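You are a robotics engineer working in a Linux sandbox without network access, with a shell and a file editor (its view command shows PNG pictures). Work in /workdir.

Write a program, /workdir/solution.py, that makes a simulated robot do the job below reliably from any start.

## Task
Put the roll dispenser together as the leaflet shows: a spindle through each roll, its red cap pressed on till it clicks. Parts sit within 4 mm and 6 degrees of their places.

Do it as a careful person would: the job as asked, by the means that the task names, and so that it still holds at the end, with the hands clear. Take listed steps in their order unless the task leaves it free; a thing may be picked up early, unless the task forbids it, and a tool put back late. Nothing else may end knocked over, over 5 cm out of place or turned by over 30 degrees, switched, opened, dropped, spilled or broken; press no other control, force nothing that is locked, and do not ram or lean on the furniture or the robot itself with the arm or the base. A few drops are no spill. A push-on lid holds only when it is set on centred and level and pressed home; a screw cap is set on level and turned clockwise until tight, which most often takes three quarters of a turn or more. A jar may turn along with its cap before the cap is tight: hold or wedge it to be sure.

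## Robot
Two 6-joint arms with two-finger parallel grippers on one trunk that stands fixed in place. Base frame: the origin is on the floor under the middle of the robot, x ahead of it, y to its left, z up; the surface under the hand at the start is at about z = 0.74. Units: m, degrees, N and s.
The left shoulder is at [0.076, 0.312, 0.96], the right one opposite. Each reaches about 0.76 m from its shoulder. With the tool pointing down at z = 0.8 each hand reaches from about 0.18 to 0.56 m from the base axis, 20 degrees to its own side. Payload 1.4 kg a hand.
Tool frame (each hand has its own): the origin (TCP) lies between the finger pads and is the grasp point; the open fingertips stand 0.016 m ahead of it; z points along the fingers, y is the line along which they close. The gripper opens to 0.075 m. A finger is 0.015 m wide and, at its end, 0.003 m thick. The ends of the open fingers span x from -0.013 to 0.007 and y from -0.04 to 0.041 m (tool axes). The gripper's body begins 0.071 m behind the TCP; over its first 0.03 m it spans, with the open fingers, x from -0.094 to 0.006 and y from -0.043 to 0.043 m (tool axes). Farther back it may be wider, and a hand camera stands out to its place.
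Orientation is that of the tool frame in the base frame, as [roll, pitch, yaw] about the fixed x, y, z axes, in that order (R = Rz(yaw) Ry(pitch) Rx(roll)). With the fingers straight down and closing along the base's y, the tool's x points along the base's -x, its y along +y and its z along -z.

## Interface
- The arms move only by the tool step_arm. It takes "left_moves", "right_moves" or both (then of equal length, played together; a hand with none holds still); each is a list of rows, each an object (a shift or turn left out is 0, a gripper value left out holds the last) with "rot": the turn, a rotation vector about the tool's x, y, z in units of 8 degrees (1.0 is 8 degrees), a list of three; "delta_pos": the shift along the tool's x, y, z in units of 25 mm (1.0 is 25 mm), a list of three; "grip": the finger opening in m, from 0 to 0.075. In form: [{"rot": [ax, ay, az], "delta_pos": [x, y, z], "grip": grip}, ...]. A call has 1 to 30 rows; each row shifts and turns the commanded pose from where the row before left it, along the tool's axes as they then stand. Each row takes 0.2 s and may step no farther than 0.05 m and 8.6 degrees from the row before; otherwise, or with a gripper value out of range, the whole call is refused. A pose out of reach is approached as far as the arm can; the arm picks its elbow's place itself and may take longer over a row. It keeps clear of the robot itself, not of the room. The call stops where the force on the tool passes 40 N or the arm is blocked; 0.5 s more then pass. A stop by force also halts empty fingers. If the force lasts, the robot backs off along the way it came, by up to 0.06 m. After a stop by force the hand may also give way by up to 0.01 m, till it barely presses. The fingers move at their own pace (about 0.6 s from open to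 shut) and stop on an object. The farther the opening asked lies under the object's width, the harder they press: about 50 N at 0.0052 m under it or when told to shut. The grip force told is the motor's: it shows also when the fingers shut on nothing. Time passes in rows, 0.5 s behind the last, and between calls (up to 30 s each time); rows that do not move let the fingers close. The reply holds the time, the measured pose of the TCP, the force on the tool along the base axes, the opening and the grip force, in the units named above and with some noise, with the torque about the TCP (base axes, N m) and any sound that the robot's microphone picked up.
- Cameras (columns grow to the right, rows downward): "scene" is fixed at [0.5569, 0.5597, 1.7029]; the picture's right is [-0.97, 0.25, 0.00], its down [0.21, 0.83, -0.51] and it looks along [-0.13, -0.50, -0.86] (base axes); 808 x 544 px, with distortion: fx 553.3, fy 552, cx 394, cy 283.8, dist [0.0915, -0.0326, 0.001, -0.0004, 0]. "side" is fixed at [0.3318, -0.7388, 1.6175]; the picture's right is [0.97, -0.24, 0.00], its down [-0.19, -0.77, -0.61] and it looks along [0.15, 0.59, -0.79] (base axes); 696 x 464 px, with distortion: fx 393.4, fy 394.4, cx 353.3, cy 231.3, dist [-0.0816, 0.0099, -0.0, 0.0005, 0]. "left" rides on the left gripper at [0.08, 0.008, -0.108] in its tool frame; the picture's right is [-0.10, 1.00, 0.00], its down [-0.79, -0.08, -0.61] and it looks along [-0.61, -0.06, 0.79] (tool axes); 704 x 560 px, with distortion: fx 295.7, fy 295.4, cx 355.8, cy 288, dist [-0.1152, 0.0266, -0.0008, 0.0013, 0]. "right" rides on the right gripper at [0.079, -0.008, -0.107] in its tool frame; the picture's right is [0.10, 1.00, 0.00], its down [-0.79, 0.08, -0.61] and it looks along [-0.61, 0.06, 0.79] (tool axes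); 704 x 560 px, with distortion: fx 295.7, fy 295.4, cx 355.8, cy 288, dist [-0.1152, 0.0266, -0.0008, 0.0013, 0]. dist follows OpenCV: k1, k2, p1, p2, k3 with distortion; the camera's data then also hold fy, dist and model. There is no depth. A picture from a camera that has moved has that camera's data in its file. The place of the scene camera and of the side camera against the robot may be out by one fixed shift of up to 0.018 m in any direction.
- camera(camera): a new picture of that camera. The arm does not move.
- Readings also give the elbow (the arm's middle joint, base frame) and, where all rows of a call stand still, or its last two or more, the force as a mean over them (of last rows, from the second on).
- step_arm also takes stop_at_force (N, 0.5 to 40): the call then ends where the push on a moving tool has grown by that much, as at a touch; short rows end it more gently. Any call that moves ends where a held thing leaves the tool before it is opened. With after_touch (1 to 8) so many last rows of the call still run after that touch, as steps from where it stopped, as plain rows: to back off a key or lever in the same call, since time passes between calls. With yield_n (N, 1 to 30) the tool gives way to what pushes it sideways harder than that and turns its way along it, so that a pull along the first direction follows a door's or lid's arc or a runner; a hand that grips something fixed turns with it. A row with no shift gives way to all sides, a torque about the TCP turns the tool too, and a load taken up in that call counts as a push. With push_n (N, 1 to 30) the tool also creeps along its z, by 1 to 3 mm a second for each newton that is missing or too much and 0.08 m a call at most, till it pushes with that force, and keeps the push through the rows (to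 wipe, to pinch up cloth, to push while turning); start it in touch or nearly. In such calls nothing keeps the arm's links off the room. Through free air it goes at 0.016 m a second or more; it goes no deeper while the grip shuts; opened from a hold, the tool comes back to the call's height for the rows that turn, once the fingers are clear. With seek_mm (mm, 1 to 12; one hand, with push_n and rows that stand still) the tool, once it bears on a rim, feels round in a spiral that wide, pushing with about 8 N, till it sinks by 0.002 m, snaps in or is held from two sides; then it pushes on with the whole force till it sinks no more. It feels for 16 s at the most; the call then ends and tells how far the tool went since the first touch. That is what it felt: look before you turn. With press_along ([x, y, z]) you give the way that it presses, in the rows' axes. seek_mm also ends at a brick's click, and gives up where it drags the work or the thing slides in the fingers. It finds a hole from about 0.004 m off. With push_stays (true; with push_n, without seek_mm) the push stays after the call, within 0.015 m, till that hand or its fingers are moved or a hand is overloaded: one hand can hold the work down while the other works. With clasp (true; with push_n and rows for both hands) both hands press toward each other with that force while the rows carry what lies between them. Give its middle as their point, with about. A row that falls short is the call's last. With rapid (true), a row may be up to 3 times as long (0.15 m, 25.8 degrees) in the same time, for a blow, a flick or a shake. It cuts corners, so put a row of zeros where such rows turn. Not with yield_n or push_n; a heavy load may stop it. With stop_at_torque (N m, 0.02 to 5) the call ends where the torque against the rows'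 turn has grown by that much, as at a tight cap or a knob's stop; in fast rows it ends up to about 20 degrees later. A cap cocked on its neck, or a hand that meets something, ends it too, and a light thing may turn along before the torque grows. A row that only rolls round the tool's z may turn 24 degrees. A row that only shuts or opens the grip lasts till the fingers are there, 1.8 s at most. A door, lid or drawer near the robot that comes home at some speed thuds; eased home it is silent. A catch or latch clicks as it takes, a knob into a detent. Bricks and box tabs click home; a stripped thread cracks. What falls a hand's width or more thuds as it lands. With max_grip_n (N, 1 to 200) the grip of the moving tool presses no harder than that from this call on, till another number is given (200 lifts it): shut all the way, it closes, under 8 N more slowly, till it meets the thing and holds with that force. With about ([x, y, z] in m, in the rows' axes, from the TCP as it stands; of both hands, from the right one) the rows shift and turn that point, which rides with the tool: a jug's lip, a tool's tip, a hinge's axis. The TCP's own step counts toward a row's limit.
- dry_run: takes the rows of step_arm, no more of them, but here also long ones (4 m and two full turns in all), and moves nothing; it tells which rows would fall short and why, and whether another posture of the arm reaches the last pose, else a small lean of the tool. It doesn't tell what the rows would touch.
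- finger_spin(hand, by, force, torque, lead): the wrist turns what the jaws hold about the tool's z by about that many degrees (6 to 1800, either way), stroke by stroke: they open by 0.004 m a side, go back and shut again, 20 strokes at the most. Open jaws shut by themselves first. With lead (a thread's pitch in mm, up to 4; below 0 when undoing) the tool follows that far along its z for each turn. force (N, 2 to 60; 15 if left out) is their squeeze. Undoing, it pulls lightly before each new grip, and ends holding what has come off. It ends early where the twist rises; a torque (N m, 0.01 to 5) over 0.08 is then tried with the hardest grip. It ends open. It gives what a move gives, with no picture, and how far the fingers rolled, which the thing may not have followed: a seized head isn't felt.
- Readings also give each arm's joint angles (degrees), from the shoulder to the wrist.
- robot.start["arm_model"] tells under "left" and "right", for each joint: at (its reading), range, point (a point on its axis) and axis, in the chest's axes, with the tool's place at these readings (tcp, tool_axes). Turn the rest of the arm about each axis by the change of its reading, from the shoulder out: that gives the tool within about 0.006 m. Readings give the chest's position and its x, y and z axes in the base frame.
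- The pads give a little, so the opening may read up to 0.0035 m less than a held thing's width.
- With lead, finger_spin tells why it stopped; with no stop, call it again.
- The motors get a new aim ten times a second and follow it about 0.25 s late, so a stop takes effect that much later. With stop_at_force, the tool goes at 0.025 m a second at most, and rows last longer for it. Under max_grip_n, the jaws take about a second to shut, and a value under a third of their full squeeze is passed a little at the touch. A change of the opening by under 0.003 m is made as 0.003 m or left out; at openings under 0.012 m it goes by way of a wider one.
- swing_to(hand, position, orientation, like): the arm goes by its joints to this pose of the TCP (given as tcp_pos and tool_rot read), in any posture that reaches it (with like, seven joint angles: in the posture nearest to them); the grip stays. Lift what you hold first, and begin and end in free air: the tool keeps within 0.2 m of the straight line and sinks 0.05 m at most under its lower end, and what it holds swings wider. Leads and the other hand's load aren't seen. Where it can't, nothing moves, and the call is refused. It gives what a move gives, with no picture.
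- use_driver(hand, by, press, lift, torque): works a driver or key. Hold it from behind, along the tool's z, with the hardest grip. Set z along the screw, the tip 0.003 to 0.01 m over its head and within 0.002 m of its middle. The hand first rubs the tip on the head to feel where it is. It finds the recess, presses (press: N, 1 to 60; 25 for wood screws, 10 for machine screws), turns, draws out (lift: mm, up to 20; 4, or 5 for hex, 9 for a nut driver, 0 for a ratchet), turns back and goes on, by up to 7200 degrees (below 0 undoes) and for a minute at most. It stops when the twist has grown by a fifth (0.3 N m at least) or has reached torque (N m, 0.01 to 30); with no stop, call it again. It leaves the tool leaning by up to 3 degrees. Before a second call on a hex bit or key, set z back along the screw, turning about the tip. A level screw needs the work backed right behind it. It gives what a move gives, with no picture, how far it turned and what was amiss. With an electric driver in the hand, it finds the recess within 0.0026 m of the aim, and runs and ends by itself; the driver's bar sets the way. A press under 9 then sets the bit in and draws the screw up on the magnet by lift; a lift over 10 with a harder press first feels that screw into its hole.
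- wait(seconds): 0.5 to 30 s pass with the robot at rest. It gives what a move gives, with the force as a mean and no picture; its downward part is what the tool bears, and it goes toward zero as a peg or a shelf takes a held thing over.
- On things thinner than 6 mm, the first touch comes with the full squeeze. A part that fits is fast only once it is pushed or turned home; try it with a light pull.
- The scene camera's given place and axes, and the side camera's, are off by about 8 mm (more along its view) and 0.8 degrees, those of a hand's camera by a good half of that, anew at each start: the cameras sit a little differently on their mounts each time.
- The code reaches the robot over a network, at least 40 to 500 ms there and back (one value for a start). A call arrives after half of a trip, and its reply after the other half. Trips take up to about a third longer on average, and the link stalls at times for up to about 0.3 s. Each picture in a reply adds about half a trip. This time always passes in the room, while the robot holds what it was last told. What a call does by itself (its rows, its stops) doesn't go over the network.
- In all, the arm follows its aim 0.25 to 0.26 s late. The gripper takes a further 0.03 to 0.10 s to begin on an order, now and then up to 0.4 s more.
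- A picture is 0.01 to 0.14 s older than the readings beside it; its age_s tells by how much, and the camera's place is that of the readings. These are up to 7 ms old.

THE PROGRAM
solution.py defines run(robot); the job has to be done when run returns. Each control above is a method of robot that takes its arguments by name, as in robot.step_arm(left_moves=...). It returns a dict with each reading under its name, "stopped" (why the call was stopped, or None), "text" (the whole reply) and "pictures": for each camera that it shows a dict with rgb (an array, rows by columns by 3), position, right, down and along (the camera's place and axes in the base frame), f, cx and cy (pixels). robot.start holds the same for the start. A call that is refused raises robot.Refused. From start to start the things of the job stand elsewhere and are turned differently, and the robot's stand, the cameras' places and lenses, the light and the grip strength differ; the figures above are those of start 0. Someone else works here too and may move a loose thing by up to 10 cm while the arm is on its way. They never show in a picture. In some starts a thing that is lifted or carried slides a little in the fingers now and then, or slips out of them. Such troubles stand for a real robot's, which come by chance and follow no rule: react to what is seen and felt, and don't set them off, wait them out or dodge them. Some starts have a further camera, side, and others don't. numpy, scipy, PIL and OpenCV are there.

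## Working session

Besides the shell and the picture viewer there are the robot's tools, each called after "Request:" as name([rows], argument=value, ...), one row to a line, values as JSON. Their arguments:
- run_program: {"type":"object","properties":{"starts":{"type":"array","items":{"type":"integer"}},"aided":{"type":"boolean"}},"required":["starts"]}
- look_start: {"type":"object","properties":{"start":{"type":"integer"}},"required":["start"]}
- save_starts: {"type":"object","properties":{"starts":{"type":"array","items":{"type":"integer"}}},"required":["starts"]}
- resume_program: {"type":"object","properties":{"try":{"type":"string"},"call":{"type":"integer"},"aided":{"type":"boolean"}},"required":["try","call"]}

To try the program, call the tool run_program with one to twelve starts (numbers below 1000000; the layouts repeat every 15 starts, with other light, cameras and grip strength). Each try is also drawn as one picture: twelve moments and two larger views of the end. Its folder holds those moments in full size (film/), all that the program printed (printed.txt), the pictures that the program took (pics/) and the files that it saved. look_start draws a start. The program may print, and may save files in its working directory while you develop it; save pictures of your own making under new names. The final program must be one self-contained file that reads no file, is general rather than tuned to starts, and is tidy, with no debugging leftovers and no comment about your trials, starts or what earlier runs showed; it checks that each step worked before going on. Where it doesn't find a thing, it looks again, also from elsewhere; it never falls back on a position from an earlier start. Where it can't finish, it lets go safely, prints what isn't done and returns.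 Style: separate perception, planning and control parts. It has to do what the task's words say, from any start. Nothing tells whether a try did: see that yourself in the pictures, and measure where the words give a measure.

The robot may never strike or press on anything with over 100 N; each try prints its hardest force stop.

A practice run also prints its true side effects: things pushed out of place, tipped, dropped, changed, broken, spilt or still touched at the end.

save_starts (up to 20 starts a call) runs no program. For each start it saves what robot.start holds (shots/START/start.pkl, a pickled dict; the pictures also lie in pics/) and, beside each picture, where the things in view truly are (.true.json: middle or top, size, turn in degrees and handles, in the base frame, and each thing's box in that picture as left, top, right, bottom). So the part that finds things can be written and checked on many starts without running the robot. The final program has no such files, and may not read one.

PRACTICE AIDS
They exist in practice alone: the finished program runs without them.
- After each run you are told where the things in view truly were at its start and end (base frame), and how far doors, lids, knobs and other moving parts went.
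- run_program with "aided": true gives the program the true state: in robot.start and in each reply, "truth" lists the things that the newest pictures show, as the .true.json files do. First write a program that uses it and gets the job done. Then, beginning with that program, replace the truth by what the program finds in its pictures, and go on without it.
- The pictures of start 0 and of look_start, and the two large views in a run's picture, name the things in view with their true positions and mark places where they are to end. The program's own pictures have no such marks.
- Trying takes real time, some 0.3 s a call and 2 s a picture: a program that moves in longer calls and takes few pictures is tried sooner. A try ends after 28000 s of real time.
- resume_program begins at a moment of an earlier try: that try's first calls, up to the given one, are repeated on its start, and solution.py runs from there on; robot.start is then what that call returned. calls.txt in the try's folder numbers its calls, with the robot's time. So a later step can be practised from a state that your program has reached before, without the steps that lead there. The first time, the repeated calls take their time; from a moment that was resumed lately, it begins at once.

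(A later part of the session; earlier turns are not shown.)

```bash
cd /workdir && cat src/k_job.py
```

```text
# ======================================================================================
# The job
# ======================================================================================
FRAME_SHARE = 7.5
PRESSES = (4, 8, 12, 16, 21, 26, 31, 36)
SPINDLE_ENDS = ((-SPINDLE_HALF, 0, 0), (KNOB_FACE, 0, 0))
BAR_HOLES = ((-0.09, 0, 0), (0.09, 0, 0))
Step = namedtuple('Step', 'title work')


class Job(Handler):
    """Does the leaflet's steps in their order, always the first one that isn't done."""

    def __init__(self, robot):
        super().__init__(robot)
        self.site, self.adjusted = None, dict.fromkeys(ROLLS + SPINDLES, 0)

    def open_steps(self):
        belief, steps = self.belief, []
        if not self.frame_is_placed():
            steps.append(Step('setting up the frame', self.place_frame))
        for cradle, name in enumerate(ROLLS):
            if not belief.seated([name], cradle):
                steps.append(Step(f'laying in the {name}', functools.partial(self.seat_roll, cradle)))
            elif abs(belief.local[name][0, 3]) > 2.5 * MM and self.adjusted[name] < 3:
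                steps.append(Step(f'centring the {name}', functools.partial(self.adjust, name, cradle, 0.0)))
            spindle = belief.seated(SPINDLES, cradle)
            if spindle and belief.local[spindle][0, 3] > SPINDLE_HOME + 3 * MM and self.adjusted[spindle] < 3:
                steps.append(Step(f'pushing {spindle} home', functools.partial(self.adjust, spindle, cradle, SPINDLE_STOP)))
        for names, work in ((SPINDLES, self.fit_spindle), (CAPS, self.fit_cap)):
            steps += [Step(f'fitting {name}', work) for name in names[3 - len(self.open_cradles(names)):]]
        if belief.parent.get('bar') != 'frame':
            steps.append(Step('fitting the guide bar', self.fit_bar))
        return steps

    def open_cradles(self, names):
        return [cradle for cradle in range(3) if not self.belief.seated(names, cradle)]

    def unfitted(self, names):
        """Those of the things that aren't in the frame yet; it looks for one if it knows of none."""
        names = [name for name in names if self.belief.parent.get(name) != 'frame']
        if not any(map(self.belief.knows, names)):
            self.find(names[0])
        return [name for name in names if self.belief.knows(name)]

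    def run(self):
        failures, checked = {}, False
        self.attempt(self.begin)
        for _ in range(60):
            steps = self.open_steps()
            step = steps[0] if steps else Step('the last look', self.inspect)
            if checked and not steps or failures.get(step.title, 0) > 5:
                break
            worked = self.attempt(step.work)
            failures[step.title] = failures.get(step.title, 0) + (not worked)
            checked = worked and not steps
        self.clear_hands()
        left = [step.title for step in self.open_steps()]
        print('Not done: ' + ', '.join(left) if left else 'The dispenser is put together.')

    def attempt(self, work):
        """Returns whether the work went through; if not, the hands are free and clear again."""
        try:
            if work != self.begin:
                self.need('frame')
            work()
            return True
        except Trouble as trouble:
            self.recover(trouble)
            return False

    def begin(self):
        for camera in (*self.fixed_cameras, *HANDS):
            picture = self.robot.start['pictures'][camera]
            self.eyes.see(camera, picture, self.arms.reading(camera) if camera in HANDS else None)
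        self.look_from_afar()
        self.survey()
        self.look_from_afar()
        self.need('frame', 'rest', *ROLLS, 'bar', *CAPS)

    def inspect(self):
        self.look_over(self.belief.pose('frame')[:3, 3])
        self.look_from_afar()

    def recover(self, trouble):
        print(f'Trying again: {trouble}')
        self.clear_hands()
        for camera in self.fixed_cameras:
            self.look(camera)

    def clear_hands(self):
        """Lays down what the hands hold and takes them out of the way, as far as that works."""
        for action, hand in itertools.product((self.empty_hand, self.park), HANDS):
            try:
                action(hand)
            except Trouble as trouble:
                print(f'While clearing the hands: {trouble}')

    def empty_hand(self, hand):
        belief, name = self.belief, self.belief.load(hand)
        self.arms.exert({hand: NO_PUSH})
        if name and name != 'frame' and belief.knows('frame'):
            try:
                return self.lay_down(hand, spot_station(belief, name, [belief.pose('frame')]))
            except Trouble:
                name = belief.load(hand)
        if name:
            self.set_down_here(hand, name)
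        if name or belief.pose(hand)[2, 3] < TABLE + 0.075:
            self.let_go(hand, float(np.clip(belief.opening[hand] + 0.012, 0.042, OPEN)))
        return None

    def set_down_here(self, hand, name):
        """Lowers the load till it touches what is under it."""
        belief, start = self.belief, self.belief.pose(hand)
        drop = belief.pose(name)[2, 3] - stance(name)[2, 3]
        belief.forget(name)
        for depth in np.arange(0.01, drop + 0.01, 0.01):
            self.arms.line(hand, shifted(start, EZ * -min(depth, drop)), speed=0.05)
            if self.arms.miss(hand, shifted(start, EZ * -min(depth, drop))) > 5 * MM:
                break

    def in_frame(self, name):
        return self.belief.relative(name, 'frame')[0]

    def fix_to_frame(self, name, place):
        self.belief.put(name, 'frame', place, spread((2.5, 1, 1), 0.6))

    def line_up(self, hand, place, camera, points, sag=0.0):
        """Brings the load, which may sag in the fingers by some degrees, to a place on the frame by sight."""
        belief, checked = self.belief, False
        for _ in range(4):
            self.go(hand, self.tool_at(hand, place), beside_other=camera != hand)
            load = belief.load(hand)
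            belief.loosen(load, grip_play(belief.local[load], np.array([0.5, 0.1, 0.5]) * sag, np.array([0.1, 1, 0.25]) * sag))
            if not self.look(camera, ['frame']) & {'frame', *belief.children('frame')} and not checked:
                self.find('frame')
                checked = True
            self.need('frame')
            if self.load_miss(hand, place, points) < 0.008:
                return self.settle_load(hand, place, 1.5 * MM, points)
        raise Trouble(f'the {belief.load(hand)} does not line up with the frame')

    def tool_at(self, hand, place):
        return self.tool_for(hand, self.belief.pose('frame') @ place)

    def load_miss(self, hand, place, points=((0, 0, 0),)):
        """How far the worst of these points of the load is from where the place on the frame would have it."""
        return norm(apply(self.in_frame(self.belief.load(hand)), points) - apply(place, points), axis=1).max()

    def settle_load(self, hand, place, tolerance, points=((0, 0, 0),)):
        held = apply(self.belief.local[self.belief.load(hand)], points)
        self.arms.settle(hand, self.tool_at(hand, place), tolerance, held)

    def feel_for(self, hand, across, is_in):
        """Rubs a load that bears on a rim round in ever wider circles, till it is in."""
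        for radius in (2.5 * MM, 4.5 * MM):
            if not is_in():
                tool, angles = self.belief.pose(hand), np.arange(13) * np.pi / 6
                circle = np.c_[np.cos(angles), np.sin(angles)] @ self.belief.pose('frame')[:3, across].T * radius
                self.arms.line(hand, *(shifted(tool, shift) for shift in circle), tool, speed=0.025)

    def route_on_frame(self, hand, station):
        return inverse(self.belief.pose('frame')) @ self.route(hand, station)

    # ---- the frame ----
    def frame_is_placed(self):
        if self.site is None or not self.belief.knows('frame'):
            return False
        twist = twist_between(self.site, self.belief.pose('frame'))
        return bool(self.belief.children('frame')) or norm(twist[:2]) < 0.03 and abs(twist[5]) < 8 * DEG

    def place_frame(self):
        """Brings the frame nearer to its site, or shifts a thing that is in its way."""
        belief = self.belief
        if self.site is None:
            self.site = belief.pose('frame') if belief.children('frame') else choose_site(belief)
            return
        slide = plan_slide(belief, self.site)
        if slide.in_the_way:
            self.shift(slide.in_the_way[0], slide.way)
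            return
        hand = self.take('frame', *FITTING['frame'], lambda: [slide_station(plan_slide(belief, self.site))])
        slide = plan_slide(belief, self.site)
        grasp = hand and belief.relative(hand, 'frame')[0]
        choice = hand and not slide.in_the_way and keep_grasp(belief, hand, grasp, [slide_station(slide)])
        if not choice:
            self.site = None
            raise Trouble('the frame cannot be slid to its site')
        self.slide_frame(hand, slide_station(slide).places[choice.picks[0], ::-1])

    def slide_frame(self, hand, way):
        """The hand bears most of the weight, while the far edge stays on the table."""
        belief, arms = self.belief, self.arms
        belief.grasped('frame', hand)
        local = belief.local['frame']
        tools = way @ inverse(local)
        arms.exert({hand: Push(EZ * FRAME_SHARE, local[:3, 3] * (0, 0.55, 0))})
        arms.line(hand, *shifted(tools, EZ * 0.003), speed=0.06)
        arms.settle(hand, shifted(tools[-1], EZ * 0.003), 4 * MM, TOOL_POINTS)
        arms.exert({hand: NO_PUSH})
        arms.line(hand, flat_pose(0, 0, tools[-1, 2, 3] - belief.pose(hand)[2, 3], 0) @ belief.pose(hand), ease=True)
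        belief.laid_down('frame')
        self.let_go(hand, HOLDS['frame'].opening)
        self.confirm(hand, 'frame')

    # ---- the rolls ----
    def seat_roll(self, cradle):
        belief, arms, name = self.belief, self.arms, ROLLS[cradle]

        def station():
            return seat_station(belief, name, on_axis(cradle, up=0.002))
        hand = self.fetch(name, lambda: [station()])
        seat, above = self.route_on_frame(hand, station())
        self.line_up(hand, above, hand, ((-0.1, 0, 0), (0.1, 0, 0)))
        for height, speed in ((0.022, 0.06), (0.008, 0.05), (-0.002, 0.04)):
            arms.line(hand, self.tool_at(hand, shifted(seat, EZ * height)), speed=speed)
            if self.load_miss(hand, shifted(seat, EZ * height), ((-0.1, 0, 0), (0.1, 0, 0))) > 9 * MM:
                arms.line(hand, self.tool_at(hand, above))
                raise Trouble(f'the {name} does not go down into its cradle')
        self.leave(hand, name, cradle)

    def leave(self, hand, name, cradle):
        """Lets go of a roll or a spindle that lies in its cradle."""
        x = self.in_frame(name)[0, 3]
        self.fix_to_frame(name, on_axis(cradle, x if name in ROLLS else max(x, SPINDLE_STOP)))
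        self.let_go(hand, 0.053 if name in ROLLS else 0.042)
        self.confirm(hand, name)

    def confirm(self, hand, name):
        """Makes sure by a look that a part stayed where it was left."""
        if name not in self.look(hand, [name]):
            self.find(name)

    def adjust(self, name, cradle, x):
        """Moves a roll or a spindle along its cradle."""
        belief = self.belief
        self.adjusted[name] += 1
        hand = self.take(name, *FITTING[name], lambda: [])
        if hand:
            way = belief.pose('frame')[:3, 0] * (x - belief.local[name][0, 3])
            belief.grasped(name, hand)
            tool = shifted(belief.pose(hand), way + EZ * 0.5 * MM)
            self.arms.line(hand, tool, speed=0.02)
            self.arms.settle(hand, tool, 1 * MM if name in ROLLS else 2 * MM)
            self.leave(hand, name, cradle)

    # ---- the spindles ----
    def choose_part(self, names, station):
        """The part and the cradle that go together most easily; where none do, it makes room."""
        belief = self.belief
        for _ in range(4):
            parts = self.unfitted(names)
            pairs = list(itertools.product(parts, self.open_cradles(names)))
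            choices = [choose_grasp(belief, *FITTING[name], [pick_station(belief, name), station(belief, name, cradle)])
                       for name, cradle in pairs]
            if any(choices):
                return min(zip(choices, pairs), key=lambda entry: entry[0].cost if entry[0] else np.inf)[1]
            frame = belief.pose('frame')
            blocking = [name for name in loose_things(belief) + belief.children('rest') if in_lanes(belief, frame, name)]
            targets = [station(belief, parts[0], cradle) for cradle in self.open_cradles(names)]
            targets = [target for target in targets if choose_grasp(belief, *FITTING[parts[0]], [target])]
            if targets:
                self.shift(parts[0], [frame], targets[:1])
            elif blocking:
                self.shift(blocking[0], [frame])
        raise Trouble(f'the {names[0].split()[0]}s cannot be brought to the frame')

    def fit_spindle(self):
        belief = self.belief
        name, cradle = self.choose_part(SPINDLES, lane_station)
        self.fetch(name, lambda: [lane_station(belief, name, cradle)])
        for aside in (0, 15, -15, 0):
            lane, through = Lane(*self.route_on_frame('right', lane_station(belief, name, cradle))), False
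            self.aim_spindle(lane, aside)
            try:
                through = self.enter(lane) and self.push_home(lane)
            finally:
                if not through and belief.load('right'):
                    self.draw_out(lane)
            if through:
                belief.loosen(ROLLS[cradle], spread((3, 0, 0), 0))
                return self.leave('right', name, cradle)
        raise Trouble('the spindle does not go through its roll')

    def aim_spindle(self, lane, aside):
        """The left hand's camera finds the tip in two views: one from the caps' side, and one across that."""
        def rays(azimuths, tilts):
            return downward(heading(self.belief.pose('frame')) + np.array(azimuths) * DEG, tilts)
        if not (self.watch_tip(lane, rays((aside - 10, aside, aside + 10), (48, 55, 62)))
                or self.watch_tip(lane, rays(range(-40, 41, 20), (40, 50, 60, 68)))):
            raise Trouble('the left hand finds no place to watch from')
        self.line_up('right', lane.raised, 'left', SPINDLE_ENDS, sag=4)
        first = unit(apply(self.belief.pose(self.belief.load('right')), SPINDLE_ENDS[0]) - self.belief.pose('camera left')[:3, 3])
        others = rays(range(-90, 91, 15), (12, 24, 36, 48))
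        if self.watch_tip(lane, others[others @ first < np.cos(27 * DEG)]):
            self.line_up('right', lane.raised, 'left', SPINDLE_ENDS)

    def watch_tip(self, lane, rays):
        """Returns whether the left hand found a view along one of the rays, clear of the right hand's way."""
        belief = self.belief
        targets = apply(belief.pose('frame'), [*apply(lane.raised, SPINDLE_ENDS), *lattice((0, WALL), CRADLES, [AXIS_HEIGHT])])
        tools = [self.tool_at('right', place) for place in (lane.home, lane.before_far_slot, lane.deep, lane.midway, lane.raised)]
        postures = belief.joints_for('right', [*tools, backed(tools[0], HOVER), belief.pose('right')])[0]
        view = plan_view(belief, ['left'], targets, rays, (0.22, 0.26, 0.3), postures)
        if view:
            self.go(*view, OPEN, beside_other=True)
        return view is not None

    def slide(self, place, speed=0.025):
        """Moves the spindle; returns whether it got there. Where its tip bumps, the hand lags and nods."""
        self.arms.line('right', self.tool_at('right', place), speed=speed)
        tip, knob = apply(self.in_frame(self.belief.load('right')), SPINDLE_ENDS) - apply(place, SPINDLE_ENDS)
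        return knob[0] < 4.5 * MM and abs(tip[1]) < 8 * MM and tip[2] > -8 * MM

    def enter(self, lane):
        """Returns whether the tip went through the near wall and along the roll's core."""
        self.slide(lane.start, 0.05)
        self.settle_load('right', lane.start, 1.5 * MM, SPINDLE_ENDS)
        return (all(map(self.slide, (lane.in_slot, lane.sunk, lane.at_core, lane.entered)))
                and all(self.slide(place, 0.06) for place in (lane.midway, lane.deep, lane.before_far_slot)))

    def push_home(self, lane):
        """Returns whether the tip found the far slot; where it bumps, it backs off and aims a little aside."""
        for aside, up in ((0, 0), (0, 4), (3.5, 2), (-3.5, 2), (0, 8), (0, -4)):
            before, *steps = (with_tip_moved(place, np.array([0, aside, up]) * MM) for place in lane[3:0:-1])
            self.settle_load('right', before, 2 * MM, SPINDLE_ENDS)
            if all(map(self.slide, steps)):
                self.slide(shifted(lane.home, EX * (SPINDLE_STOP - SPINDLE_HOME - 0.002)))
                return True
            self.arms.line('right', self.tool_at('right', lane.before_far_slot), speed=0.04, ease=True)
            self.look('left')
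        return False

    def draw_out(self, lane):
        x = self.in_frame(self.belief.load('right'))[0, 3]
        places = [place for place in lane[:-2] if place[0, 3] > x] + [lane.start, lane.raised]
        self.arms.line('right', *(self.tool_at('right', place) for place in places), speed=0.06, ease=True)

    # ---- the caps ----
    def fit_cap(self):
        belief = self.belief
        for name in self.unfitted(CAPS):
            self.tell_mouth(name)
        name, cradle = self.choose_part(CAPS, cap_station)
        spindle = belief.seated(SPINDLES, cradle)
        self.fetch(name, lambda: [cap_station(belief, name, cradle)])
        self.hold_knob(spindle)
        clicked = self.press_cap(name, cradle, spindle)
        self.let_go('right', 0.042)
        if not clicked:
            belief.mouth_votes[name] = 0.0
            raise Trouble('the cap does not click on')
        self.confirm('left', name)

    def hold_knob(self, spindle):
        """The right hand holds the spindle against the push."""
        belief = self.belief

        def plan(last):
            stations = [pick_station(belief, spindle)]
            return choose_grasp(belief, ['right'], KNOB_GRASPS, stations) or choose_grasp(belief, ['right'], KNOB_GRASPS, stations, True)
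        ready = self.approach(spindle, plan)
        if ready is None:
            raise Trouble('the right hand cannot reach the knob')
        self.close_in(*ready, spindle)
        belief.loosen(spindle, spread((1, 0.7, 0.7), 0.3))

    def press_cap(self, name, cradle, spindle):
        """Returns whether the cap clicked on; the left hand has then let go of it."""
        belief, arms = self.belief, self.arms
        home, start, above = self.route_on_frame('left', cap_station(belief, name, cradle))
        self.go('left', self.tool_at('left', above), beside_other=True)
        for aside, up in ((0, 0), (0, 0), (0, 3), (0, -3), (3, 0), (-3, 0)):
            arms.line('left', self.tool_at('left', start), speed=0.05, ease=True)
            self.look('left')
            x = self.in_frame(spindle)[0, 3]
            tip = on_axis(cradle, x - SPINDLE_HALF)[:3, 3] + np.array([0, aside, up]) * MM
            near, on = (pose(tip + EX * way, home[:3, :3]) for way in (-CAP_HALF - 0.006, -0.001))
            arms.line('left', self.tool_at('left', near), speed=0.03)
            self.settle_load('left', near, 0.8 * MM)
            if self.push_on(name, on):
                self.fix_to_frame(name, on_axis(cradle, x + CAP_HOME - SPINDLE_HOME))
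                self.let_go('left', 0.042)
                return True
        arms.line('left', self.tool_at('left', start), self.tool_at('left', above), speed=0.05, ease=True)
        return False

    def push_on(self, name, place):
        """Slides the cap onto the tip and presses ever harder; returns whether it clicked."""
        belief, arms = self.belief, self.arms
        clicks, knob, axis = arms.clicks, belief.pose('right')[:3, 3], belief.pose('frame')[:3, 0]

        def shortfall():
            return place[0, 3] - self.in_frame(name)[0, 3] + (belief.pose('right')[:3, 3] - knob) @ axis
        arms.line('left', self.tool_at('left', place), speed=0.02)
        self.feel_for('left', [1, 2], lambda: shortfall() < 4.5 * MM)
        for force in PRESSES if shortfall() < 6.5 * MM else ():
            pushes = {'left': Push(axis * force, belief.local[name][:3, 3]), 'right': Push(-axis * force, np.zeros(3))}
            if arms.clicks > clicks or arms.exert(pushes):
                break
        arms.exert(dict.fromkeys(HANDS, NO_PUSH))
        return arms.clicks > clicks

    # ---- the guide bar ----
    def fit_bar(self):
        belief, arms = self.belief, self.arms
        hand = self.fetch('bar', lambda: [seat_station(belief, 'bar', BAR_SEAT)])
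        seat, above = self.route_on_frame(hand, seat_station(belief, 'bar', BAR_SEAT))
        self.line_up(hand, above, hand, BAR_HOLES)

        def height():
            return apply(self.in_frame('bar'), BAR_HOLES)[:, 2].max() - seat[2, 3]
        for x, y in ((0, 0), (0, 0), (3, 0), (-3, 0), (0, 3), (0, -3)):
            near, over, on = (shifted(seat, np.array([x, y, z]) * MM) for z in (26, 21, 5))
            arms.line(hand, self.tool_at(hand, near), speed=0.05, ease=True)
            self.look(hand)
            arms.line(hand, self.tool_at(hand, over), speed=0.03)
            self.settle_load(hand, over, 0.8 * MM, BAR_HOLES)
            arms.line(hand, self.tool_at(hand, on), speed=0.025)
            self.feel_for(hand, [0, 1], lambda: height() < 10.5 * MM)
            if height() < 10.5 * MM:
                arms.line(hand, shifted(belief.pose(hand), EZ * -(height() + 0.002)), speed=0.025)
                self.look(hand)
                if height() < 7 * MM:
                    self.fix_to_frame('bar', BAR_SEAT)
                    self.let_go(hand, 0.026)
                    return self.confirm(hand, 'bar')
        arms.line(hand, self.tool_at(hand, above), ease=True)
        raise Trouble('the guide bar does not go onto its pegs')
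```

```bash
cd /workdir && cat t26.py t27.py fall.sh; ls; ls runs | tail -30; cat solution.py | tail -70
```

```text
import pickle,glob,sys,re
def entries(run):
    f=open(glob.glob(f'runs/{run}*')[0]+'/log.pkl','rb')
    k=0
    while 1:
        try: yield k,pickle.load(f)
        except EOFError: return
        k+=1
if __name__=='__main__':
    calls=set(map(int,sys.argv[2:]))
    for k,(name,kw,r) in entries(sys.argv[1]):
        if k in calls: print(k,name,{a:b for a,b in r.items() if a not in('pictures','truth','text')} if len(calls)==1 else '',r['text'][:900],'\n')
        if k>max(calls): break
from t26 import *
import collections
for d in sorted(glob.glob('runs/01[1-9]_start*')):
    c=collections.defaultdict(list)
    try:
        for k,(name,kw,r) in entries(d[5:]):
            if name=='start': continue
            for line in r['text'].split('\n'):
                if 'out of reach' in line or 'stopped' in line or 'short' in line: c[re.sub(r'[\d.]+','#',line)[:170]].append(k)
    except Exception as e: print('ERR',e)
    print(d)
    for a,b in c.items(): print('   ',a,b[:12])
#!/bin/bash
# usage: fall.sh [jitter]
j=${1:-0}
(python3 fake.py 0 0.$j 2.$j 4.$j 6.$j 8.$j 10.$j 12.$j > f0.txt 2>&1 ) & python3 fake.py 0 1.$j 3.$j 5.$j 7.$j 9.$j 11.$j 13.$j 14.$j > f1.txt 2>&1; wait; grep -hv "put together" f0.txt f1.txt | cut -c1-330 | uniq -c
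build.py
crop.py
dev.py
e1.py
ed.py
f0.txt
f1.txt
fake.py
fall.sh
finger.pkl
fit4b.pkl
fj1.txt
lg.py
mont.py
mount2.pkl
old
pics
rl.py
runs
seq.pkl
shots
solution.py
sp.pkl
src
start0
t1.py
t10.py
t11.py
t12.py
t13.py
t14.py
t15.py
t16.py
t17.py
t18.py
t19.py
t2.py
t20.py
t21.py
t22.py
t23.py
t24.py
t25.py
t26.py
t27.py
t28.py
t29.py
t3.py
t30.py
t31.py
t32.py
t33.py
t4.py
t5.py
t6.py
t7.py
t8.py
t9.py
top.py
tops.pkl
tr.py
v
zoom.py
002_start4
003_start4
004_start2
005_start7
006_start7
007_start7
008_start13
009_start13
010_start13
010_start7
011_start15
011_start16
011_start17
011_start18
011_start19
011_start20
011_start23
011_start25
012_start30
012_start32
012_start33
012_start35
012_start36
012_start40
013_start32
        arms.exert(dict.fromkeys(HANDS, NO_PUSH))
        return arms.clicks > clicks

    # ---- the guide bar ----
    def fit_bar(self):
        belief, arms = self.belief, self.arms
        hand = self.fetch('bar', lambda: [seat_station(belief, 'bar', BAR_SEAT)])
        seat, above = self.route_on_frame(hand, seat_station(belief, 'bar', BAR_SEAT))
        self.line_up(hand, above, hand, BAR_HOLES)

        def height():
            return apply(self.in_frame('bar'), BAR_HOLES)[:, 2].max() - seat[2, 3]
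        for x, y in ((0, 0), (0, 0), (3, 0), (-3, 0), (0, 3), (0, -3)):
            near, over, on = (shifted(seat, np.array([x, y, z]) * MM) for z in (26, 21, 5))
            arms.line(hand, self.tool_at(hand, near), speed=0.05, ease=True)
            self.look(hand)
            arms.line(hand, self.tool_at(hand, over), speed=0.03)
            self.settle_load(hand, over, 0.8 * MM, BAR_HOLES)
            arms.line(hand, self.tool_at(hand, on), speed=0.025)
            self.feel_for(hand, [0, 1], lambda: height() < 10.5 * MM)
            if height() < 10.5 * MM:
                arms.line(hand, shifted(belief.pose(hand), EZ * -(height() + 0.002)), speed=0.025)
                self.look(hand)
                if height() < 7 * MM:
                    self.fix_to_frame('bar', BAR_SEAT)
                    self.let_go(hand, 0.026)
                    return self.confirm(hand, 'bar')
        arms.line(hand, self.tool_at(hand, above), ease=True)
        raise Trouble('the guide bar does not go onto its pegs')


def run(robot):
    Job(robot).run()


np.set_printoptions(precision=1, suppress=True, linewidth=200)
def run(robot):
    B = Belief(); A = Arms(robot, B); h = 'right'
    def show(tag):
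        r = A.reply
        tw = twist_between(chain(B.read_joints[h])[0], chain(A.aim[h])[0])
        print(tag, 't%.1f' % r['time'], (B.pose(h)[:3, 3] / MM).round(), 'F', r[h + '_wrist_force'], 'lead', (A.aim[h] - B.read_joints[h]) / DEG, 'gap %.0f' % (norm(tw[:3]) / MM), (r['stopped'] or ''))
    def touch(R, xy):
        A.exert({h: NO_PUSH})
        A.line(h, shifted(B.pose(h), EZ * 0.04), ease=True)
        T = pose((*xy, 0.80), R)
        A.travel(h, [A.joints_for(h, T)])
        for z in np.arange(0.775, 0.72, -0.008):
            A.line(h, pose((*xy, z), R), speed=0.04)
            if B.pose(h)[2, 3] - z > 0.005: break
        show('touch')
    def press(f, step=2, **options):
        spare, q = A.spare_lead(h), B.read_joints[h]
        A.push[h] = Push(-EZ * f, EZ * 0.014)
        aims = list(joint_line(A.aim[h], q + spare + A.push_lead(h, q), step * DEG))
        stopped = A.play({h: aims}, **options)
        show('f%d n%d %s' % (f, len(aims), stopped or ''))
        return stopped
    A.grip(h, 0.0)
    inward = tool_turn(35 * DEG, -28 * DEG, 0)
    side = turn(EZ * 35 * DEG) @ turn(EX * 48 * DEG) @ TOOL_DOWN
    for name, R, forces, step, options in (('A', inward, (5, 10, 15, 20, 25, 30, 35), 2, {}), ('B', inward, (5, 10, 15, 18, 21, 23, 25, 27, 29, 31, 33), 8, {}),
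                                           ('C', side, (5, 10, 15, 20, 24, 28, 32, 36), 2, {}), ('D', inward, (5, 10, 15, 20, 32), 25, {'rapid': True})):
        print(name)
        try:
            touch(R, (0.27, -0.15))
            for f in forces:
                if press(f, step if f > 15 else 2, **options): break
        except Trouble as e: print(e)
    A.exert({h: NO_PUSH}); A.line(h, shifted(B.pose(h), EZ * 0.04), ease=True)
```

```bash
cd /workdir && cat fake.py 2>/dev/null | head -150; cat rl.py
```

```text
"""Offline kinematic stand-in for the robot: exercises planner + job logic."""
import sys,os
os.environ['OMP_NUM_THREADS']=os.environ['OPENBLAS_NUM_THREADS']='1'
_argv=sys.argv; __name__='x'
exec(open('/workdir/top.py').read())
import traceback
LEAFLET={0:(.722,-.065,-85),1:(.689,.23,-94),2:(.698,.038,-89),3:(.741,.095,-90),4:(.627,-.284,-88),5:(.732,-.383,-75),6:(.726,.118,-85),7:(.725,-.064,-79),8:(.743,.14,-78),9:(.713,.05,-92),10:(.672,.276,-89),11:(.738,-.239,-83),12:(.769,-.051,-95),13:(.724,.122,-94),14:(.714,-.322,-89)}
def tops():
    if not os.path.exists('/workdir/tops.pkl'):
        out={}
        for s in range(15):
            st=start_of(s); B,E=fresh(st); E.see('scene',st['pictures']['scene']); out[s]=B.table_top
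        pickle.dump(out,open('/workdir/tops.pkl','wb'))
    return pickle.load(open('/workdir/tops.pkl','rb'))
def near(sh,p):
    p=p[((p>sh.low-.007)&(p<sh.high+.007)).all(1)]
    return sh.distance(p).min() if len(p) else 1
class Fake:
    class Refused(Exception): pass
    def __init__(s,start,verbose=0,jitter=0):
        st=start_of(start); s.layout=start%15; s.verbose=verbose; s.rng=np.random.default_rng(start+100*jitter)
        s.P=true_poses(truth(start)); x,y,a=LEAFLET[s.layout]; s.P['leaflet']=flat_pose(x,y,TABLE,a*DEG)
        if jitter:
            D=flat_pose(*s.rng.normal(size=2)*0.008,0,s.rng.normal()*1*DEG); s.P={n:D@T for n,T in s.P.items()}
        for n in s.P:
            if n not in SPINDLES: s.P[n]=flat_pose(*s.P[n][:2,3],0,heading(s.P[n]))@stance(n)
        if s.P['rest'][:3,0]@s.P['spindle 1'][:3,0]<0: s.P['rest']=s.P['rest']@HALF_TURN
        for n,T in zip(SPINDLES,REST_SLOTS): s.P[n]=s.P['rest']@T
        s.P0=dict(s.P)
        s.tool={h:read_pose(st,h) for h in HANDS}; s.aim=dict(s.tool); s.w=dict.fromkeys(HANDS,OPEN); s.held={h:None for h in HANDS}
        s.t=0; s.pics=0; s.calls=0; s.cpu=time.process_time(); s.compute=0; s.worst=0; s.heard=None; s.clicked=set(); s.on_rest=set(SPINDLES); s.frames=[]
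        s.mount={h:inverse(s.tool[h])@pose(st['pictures'][h]['position'],Rotation.from_matrix(np.c_[st['pictures'][h]['right'],st['pictures'][h]['down'],st['pictures'][h]['along']]).as_matrix()) for h in HANDS}
        s.start=s.reply(); s.start['pictures']=dict.fromkeys(('scene','left','right')); s.touch={}; s.pushed={}
    def reply(s):
        r={'time':s.t,'stopped':None,'heard':s.heard}; s.heard=None
        for h in HANDS:
            r[h+'_tcp_pos']=s.tool[h][:3,3]; r[h+'_tool_rot']=Rotation.from_matrix(s.tool[h][:3,:3]).as_euler('xyz',degrees=True); r[h+'_width']=s.w[h]
        s.cpu=time.process_time(); return r
    def enter(s):
        d=time.process_time()-s.cpu; s.compute+=d; s.worst=max(s.worst,d); s.t+=d+0.3; s.calls+=1
        if s.verbose>1 and d>1.5: print('      [compute %.1f]'%d,[f.name for f in traceback.extract_stack()[3:-2]][-5:])
    def wait(s,seconds): s.enter(); s.t+=seconds; return s.reply()
    def camera(s,camera): s.enter(); s.pics+=1; s.t+=0.7; r=s.reply(); r['pictures']={camera:None}; return r
    def step_arm(s,left_moves=None,right_moves=None,max_grip_n=None):
        s.enter(); M={h:m for h,m in (('left',left_moves),('right',right_moves)) if m}
        n=len(next(iter(M.values()))); assert 1<=n<=30 and all(len(m)==n for m in M.values()); s.t+=0.2*n+0.5
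        for k in range(n):
            for h,m in M.items():
                r=m[k]; dp=np.array(r['delta_pos'])*.025; dr=np.array(r['rot'])*8*DEG
                if norm(dp)>0.05 or norm(dr)>8.6*DEG: raise s.Refused('row too long %s %s'%(dp,dr/DEG))
                s.aim[h]=s.aim[h]@pose(dp,turn(dr))
                q=solve_joints(shifted(s.aim[h],-shoulder(h))); q0=q
                for _ in range(4): q=q0-s.job.arms.push_lead(h,q)
                before=s.tool[h]; s.tool[h]=shifted(chain(q)[0],shoulder(h))
                if 'grip' in r: s.grip(h,r['grip'])
                if s.held[h]:
                    name,local=s.held[h]; T=s.tool[h]@local; s.P[name]=T
                    if name in SPINDLES and norm(before[:3,3]-s.tool[h][:3,3])>2*MM: s.on_rest.discard(name)
                if s.w[h]<2*MM:
                    for name in ('bar',*ROLLS):
                        tip=apply(s.tool[h],EZ*.014); d=SH[name].distance(apply(inverse(s.P[name]),tip[None]))[0]
                        if d<0.012 and abs((s.tool[h]-before)[2,3])<1*MM: s.P[name]=shifted(s.P[name],(s.tool[h]-before)[:3,3]*(1,1,0))
                if k==n-1 or s.job.arms.push[h] is s.pushed.get(h): s.check(h)
        s.pushed=dict(s.job.arms.push)
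        if s.held['left'] and s.held['left'][0] in CAPS and norm(s.job.arms.push['left'].force)>10 and s.held['left'][0] not in s.clicked:
            s.clicked.add(s.held['left'][0]); s.heard='snap'
        return s.reply()
    def check(s,h):
        pts,way,_=hand_skin(); W=apply(s.tool[h],pts+s.w[h]*way); load=s.held[h] and s.held[h][0]
        where=[f.name for f in traceback.extract_stack() if f.name.startswith(('fit_','seat_','place_','shift','hook','begin','inspect','recover'))]
        def note(a,b,d):
            if d<0: key=(where[-1] if where else '',a,b); s.touch[key]=min(s.touch.get(key,0),round(float(d)/MM,1))
        note(h,'table',W[:,2].min()-TABLE)
        for n,T in s.P.items():
            if n!=load and norm(T[:3,3]-s.tool[h][:3,3])<0.45: note(h,n,near(SH[n],apply(inverse(T),W)))
        o=OTHER[h]; note(h,o,near(gripper_shape(round(s.w[o]/MM)),apply(inverse(s.tool[o]),W))-0.005)
        if load:
            L=apply(s.P[load],thing_skin(SH[load]))
            for n,T in s.P.items():
                if n!=load and not(load in SPINDLES+CAPS and where[-1] in('fit_spindle','fit_cap') and (n in ROLLS and load in SPINDLES or load in CAPS and n in SPINDLES or load in SPINDLES and n in CAPS)) and norm(T[:3,3]-s.P[load][:3,3])<0.45: note(load,n,near(SH[n],apply(inverse(T),L))+(-5.9*MM if load=='frame' else 3.5*MM))
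    def grip(s,h,g):
        if g>=s.w[h]:
            if s.held[h]:
                name=s.held[h][0]; T=s.P[name]; s.held[h]=None; F=inverse(s.P['frame'])@T
                if name!='frame' and max(abs(F[:2,3]))<0.15 and (max(abs(F[:2,3]))<0.105 or name in CAPS):
                    if name in ROLLS or name=='bar': F[2,3]=AXIS_HEIGHT if name in ROLLS else BAR_SEAT[2,3]
                    if name in CAPS: F[0,3]=CAP_HOME
                    s.P[name]=s.P['frame']@levelled(F)
                else: s.P[name]=flat_pose(*T[:2,3],0,heading(T))@stance(name)
                s.frames.append(topview(s.P,'%d %s %s'%(s.layout,h,name),300))
                if s.verbose: print('   %5.0f %s let go %s at'%(s.t,h,name),(s.P[name][:3,3]/MM).round(),round(heading(s.P[name])/DEG),'lean %.0f'%(np.arccos(min(1,-s.tool[h][2,2]))/DEG))
            s.w[h]=g; return
        s.w[h]=g
        if g==0:
            s.t+=1
            for name,T in s.P.items():
                if name in HOLDS and SH[name].distance(apply(inverse(T),apply(s.tool[h],[(0,0,.006),(0,0,.012),(-.006,0,.006)]))).min()<0.001 and (name!='frame' or not any(norm(s.P[r][:3,3]-T[:3,3])<.1 for r in ROLLS)):
                    s.w[h]=HOLDS[name].width; s.held[h]=(name,inverse(s.tool[h])@T)
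                    if s.verbose: print('   %5.0f %s took %s'%(s.t,h,name),'lean %.0f'%(np.arccos(min(1,-s.tool[h][2,2]))/DEG))
                    break
class FakeEyes:
    def __init__(s,B,R): s.B,s.R=B,R
    def see(s,name,picture,tool=None,wanted=()):
        B,R=s.B,s.R; seen=set(); R.t+=1.2
        if name in HANDS: B.put('camera '+name,name,R.mount[name],spread(1,.1))
        else: B.table_top=TOPS[R.layout]
        for n in THINGS:
            T=R.P[n]
            if name in HANDS:
                p=apply(inverse(R.tool[name]@R.mount[name])@T,SH[n].patches[0][0])
                if ((p[:,2]>0.03)&(abs(p[:,0])<1.3*p[:,2])&(abs(p[:,1])<p[:,2])).mean()<0.3: continue
            par=B.parent.get(n,'rest' if n in R.on_rest and B.knows('rest') else None)
            if not B.knows(par): continue
            B.put(n,par,inverse(B.pose(par))@T,spread(.5,.1)); seen.add(n)
            if n in CAPS: B.mouth_votes[n]+=0.35
        return seen
TOPS=tops()
def trial(start,verbose=0,jitter=0):
    R=Fake(start,verbose,jitter); J=Job(R); R.job=J; J.eyes=FakeEyes(J.belief,R)
    try: J.run()
    except Exception: traceback.print_exc(limit=-4)
    print('== %d: t %.0f calls %d pics %d compute %.0f (worst %.1f) real~%.0f min'%(start,R.t,R.calls,R.pics,R.compute,R.worst,(2.3*R.t+3*R.pics+120)/60),'frame',(R.P['frame'][:2,3]/MM).round(),round(heading(R.P['frame'])/DEG),'takes',len(R.frames),R.touch or '',flush=True)
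    return R,J
if len(_argv)>1 and _argv[0].endswith('fake.py'):
    v=int(_argv[1]); ims=[]
    for a in _argv[2:]:
        R,J=trial(int(a.split('.')[0]),v,int((a+'.0').split('.')[1])); ims+=R.frames if len(_argv)==3 else R.frames[-1:]
    if ims: mont(ims,'/workdir/v/a.png',4,1.0)
# replay a look: rl.py run call [who] ; draws before/after
from dev import *
run,call=sys.argv[1],int(sys.argv[2]); who=sys.argv[3].split(',') if len(sys.argv)>3 else True
d=glob.glob(f'runs/{run}*')[0]
def entry(d,call):
    f=open(d+'/log.pkl','rb')
    for k in range(call+1): e=pickle.load(f)
    return e
name,kw,r=entry(d,call); cam=kw['camera']; p=r['pictures'][cam]
B,E=load_state(f'{d}/pre{call}.pkl'); wanted=pickle.load(open(f'{d}/pre{call}.pkl','rb'))[-1]
chatty(E,who)
t=time.time(); seen=E.see(cam,p,None,wanted); print(seen,'%.1f'%(time.time()-t))
for n in B.children('frame'): print(n,B.local[n][:3,3]/MM)
cv2.imwrite('v/a.png',drawn(B,E,cam,p,z=float(os.environ.get('Z',1.6))))
```

```bash
cd /workdir && cat runs/013_start32/printed.txt | cut -c1-200; python3 t27.py 2>&1 | tail -30
```

```text
A
touch t10.4 [ 269. -151.  757.] F [0.7, 1.1, 8.7] lead [ 0.   0.7 -0.1 -1.2 -0.2 -0. ] gap 6 
f5 n3  t11.7 [ 271. -150.  755.] F [5.3, 3.1, 14.6] lead [ 0.   0.6  0.5 -5.4 -0.2 -0. ] gap 21 
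f10 n3  t13.0 [ 271. -149.  754.] F [6.6, 3.8, 20.5] lead [-0.1  0.9  0.5 -9.3 -0.1  0.2] gap 37 
f15 n3  t14.3 [ 271. -149.  753.] F [1.3, 1.4, 25.4] lead [ -0.1   1.    0.6 -13.3  -0.    0.2] gap 53 
f20 n3  t15.7 [ 272. -150.  753.] F [2.7, 2.2, 33.3] lead [  0.1   1.3   0.6 -17.3  -0.    0.2] gap 70 
f25 n3  t17.0 [ 271. -150.  750.] F [4.0, 4.2, 38.9] lead [ -0.1   1.6   0.2 -20.8   0.1   0.2] gap 86 
f30 n3 stopped in row 3 (right hand): the force on the tool passed its limit at 41 N (the readings are from after the stop); the commanded pose is now the measured one t20.0 [ 267. -156.  757.] F [0.6
B
touch t27.6 [ 270. -150.  757.] F [7.1, 4.1, 8.5] lead [-0.   0.5  1.  -2.1 -0.8  0.3] gap 9 
f5 n3  t28.9 [ 271. -149.  755.] F [2.1, 2.7, 15.9] lead [-0.2  0.6  1.1 -5.8 -0.7  0.4] gap 21 
f10 n3  t30.2 [ 271. -149.  754.] F [5.5, 4.1, 22.9] lead [-0.2  1.1  0.7 -9.4 -0.7  0.3] gap 37 
f15 n3  t31.6 [ 270. -149.  753.] F [5.6, 4.0, 28.1] lead [ -0.3   1.    1.1 -13.9  -0.7   0.5] gap 54 
f18 n1  t32.5 [ 271. -148.  753.] F [4.8, 3.0, 32.4] lead [ -0.3   1.1   1.4 -16.4  -0.7   0.5] gap 62 
f21 n1  t33.4 [ 271. -149.  752.] F [4.4, 4.8, 34.2] lead [ -0.3   1.2   1.4 -18.8  -0.6   0.6] gap 72 
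f23 n1  t34.3 [ 272. -149.  751.] F [3.7, 3.5, 36.6] lead [ -0.3   1.    1.8 -20.6  -0.6   0.5] gap 78 
f25 n1  t35.2 [ 270. -149.  750.] F [5.3, 3.4, 38.7] lead [ -0.2   1.5   0.9 -21.5  -0.6   0.6] gap 85 
f27 n1 stopped in row 1 (right hand): the force on the tool passed its limit at 41 N (the readings are from after the stop); the commanded pose is now the measured one t38.0 [ 265. -153.  757.] F [0.3
C
touch t48.4 [ 269. -149.  751.] F [5.5, -5.8, 14.8] lead [ 0.3  0.6  0.6 -2.7 -2.1  0.3] gap 12 
f5 n2  t49.5 [ 270. -150.  750.] F [7.9, -7.8, 18.7] lead [ 0.4  0.6  0.9 -5.9 -4.5  1.2] gap 25 
f10 n2  t50.6 [ 270. -151.  749.] F [5.8, -9.7, 26.7] lead [ 0.4  0.8  0.7 -8.7 -7.   2.1] gap 39 
f15 n2  t51.7 [ 270. -151.  748.] F [5.4, -7.9, 30.5] lead [  0.4   1.1   0.8 -11.8  -9.5   2.9] gap 54 
f20 n2  t52.8 [ 270. -151.  747.] F [6.6, -8.2, 36.0] lead [  0.4   1.5   0.5 -14.6 -11.9   3.8] gap 69 
f24 n2 stopped in row 2 (right hand): the force on the tool passed its limit at 41 N (the readings are from after the stop); the commanded pose is now the measured one t55.9 [ 266. -149.  753.] F [1.1
D
touch t65.1 [ 269. -150.  756.] F [2.6, 2.3, 8.2] lead [ 0.   0.6  0.2 -1.9  0.1  0.3] gap 8 
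f5 n3  t66.4 [ 270. -149.  755.] F [5.6, 4.5, 15.1] lead [ 0.1  0.6  0.6 -5.9  0.1  0.3] gap 23 
f10 n3  t67.7 [ 271. -149.  754.] F [3.9, 3.1, 23.3] lead [  0.1   0.6   0.9 -10.1   0.1   0.3] gap 39 
f15 n3  t69.1 [ 270. -149.  753.] F [4.9, 3.6, 27.6] lead [  0.    1.1   0.6 -13.9   0.1   0.4] gap 56 
f20 n1  t70.0 [ 269. -150.  752.] F [5.2, 4.4, 35.1] lead [ -0.1   1.1   0.6 -18.1   0.2   0.5] gap 73 
f32 n1 stopped in row 1 (right hand): the force on the tool passed its limit at 50 N (the readings are from after the stop); the commanded pose is now the measured one t72.7 [ 265. -153.  757.] F [1.6
runs/011_start15
runs/011_start16
    stopped in row # (right hand): the arm was blocked; the commanded pose is now the measured one [217, 232, 245]
runs/011_start17
runs/011_start18
runs/011_start19
runs/011_start20
runs/011_start23
runs/011_start25
runs/012_start30
    right hand out of reach, approached as far as the arm can: row # (row #: the arm would meet the other arm; short by # m and # degrees) [166, 167, 174, 180, 186, 193, 199, 200]
runs/012_start32
runs/012_start33
    stopped in row # (left hand): the held thing left the tool; the commanded pose is now the measured one [88]
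runs/012_start35
    stopped in row # (left hand): the arm was blocked; the commanded pose is now the measured one [310]
runs/012_start36
runs/012_start40
ERR [Errno 2] No such file or directory: 'runs/013_start32/log.pkl'
runs/013_start32
```

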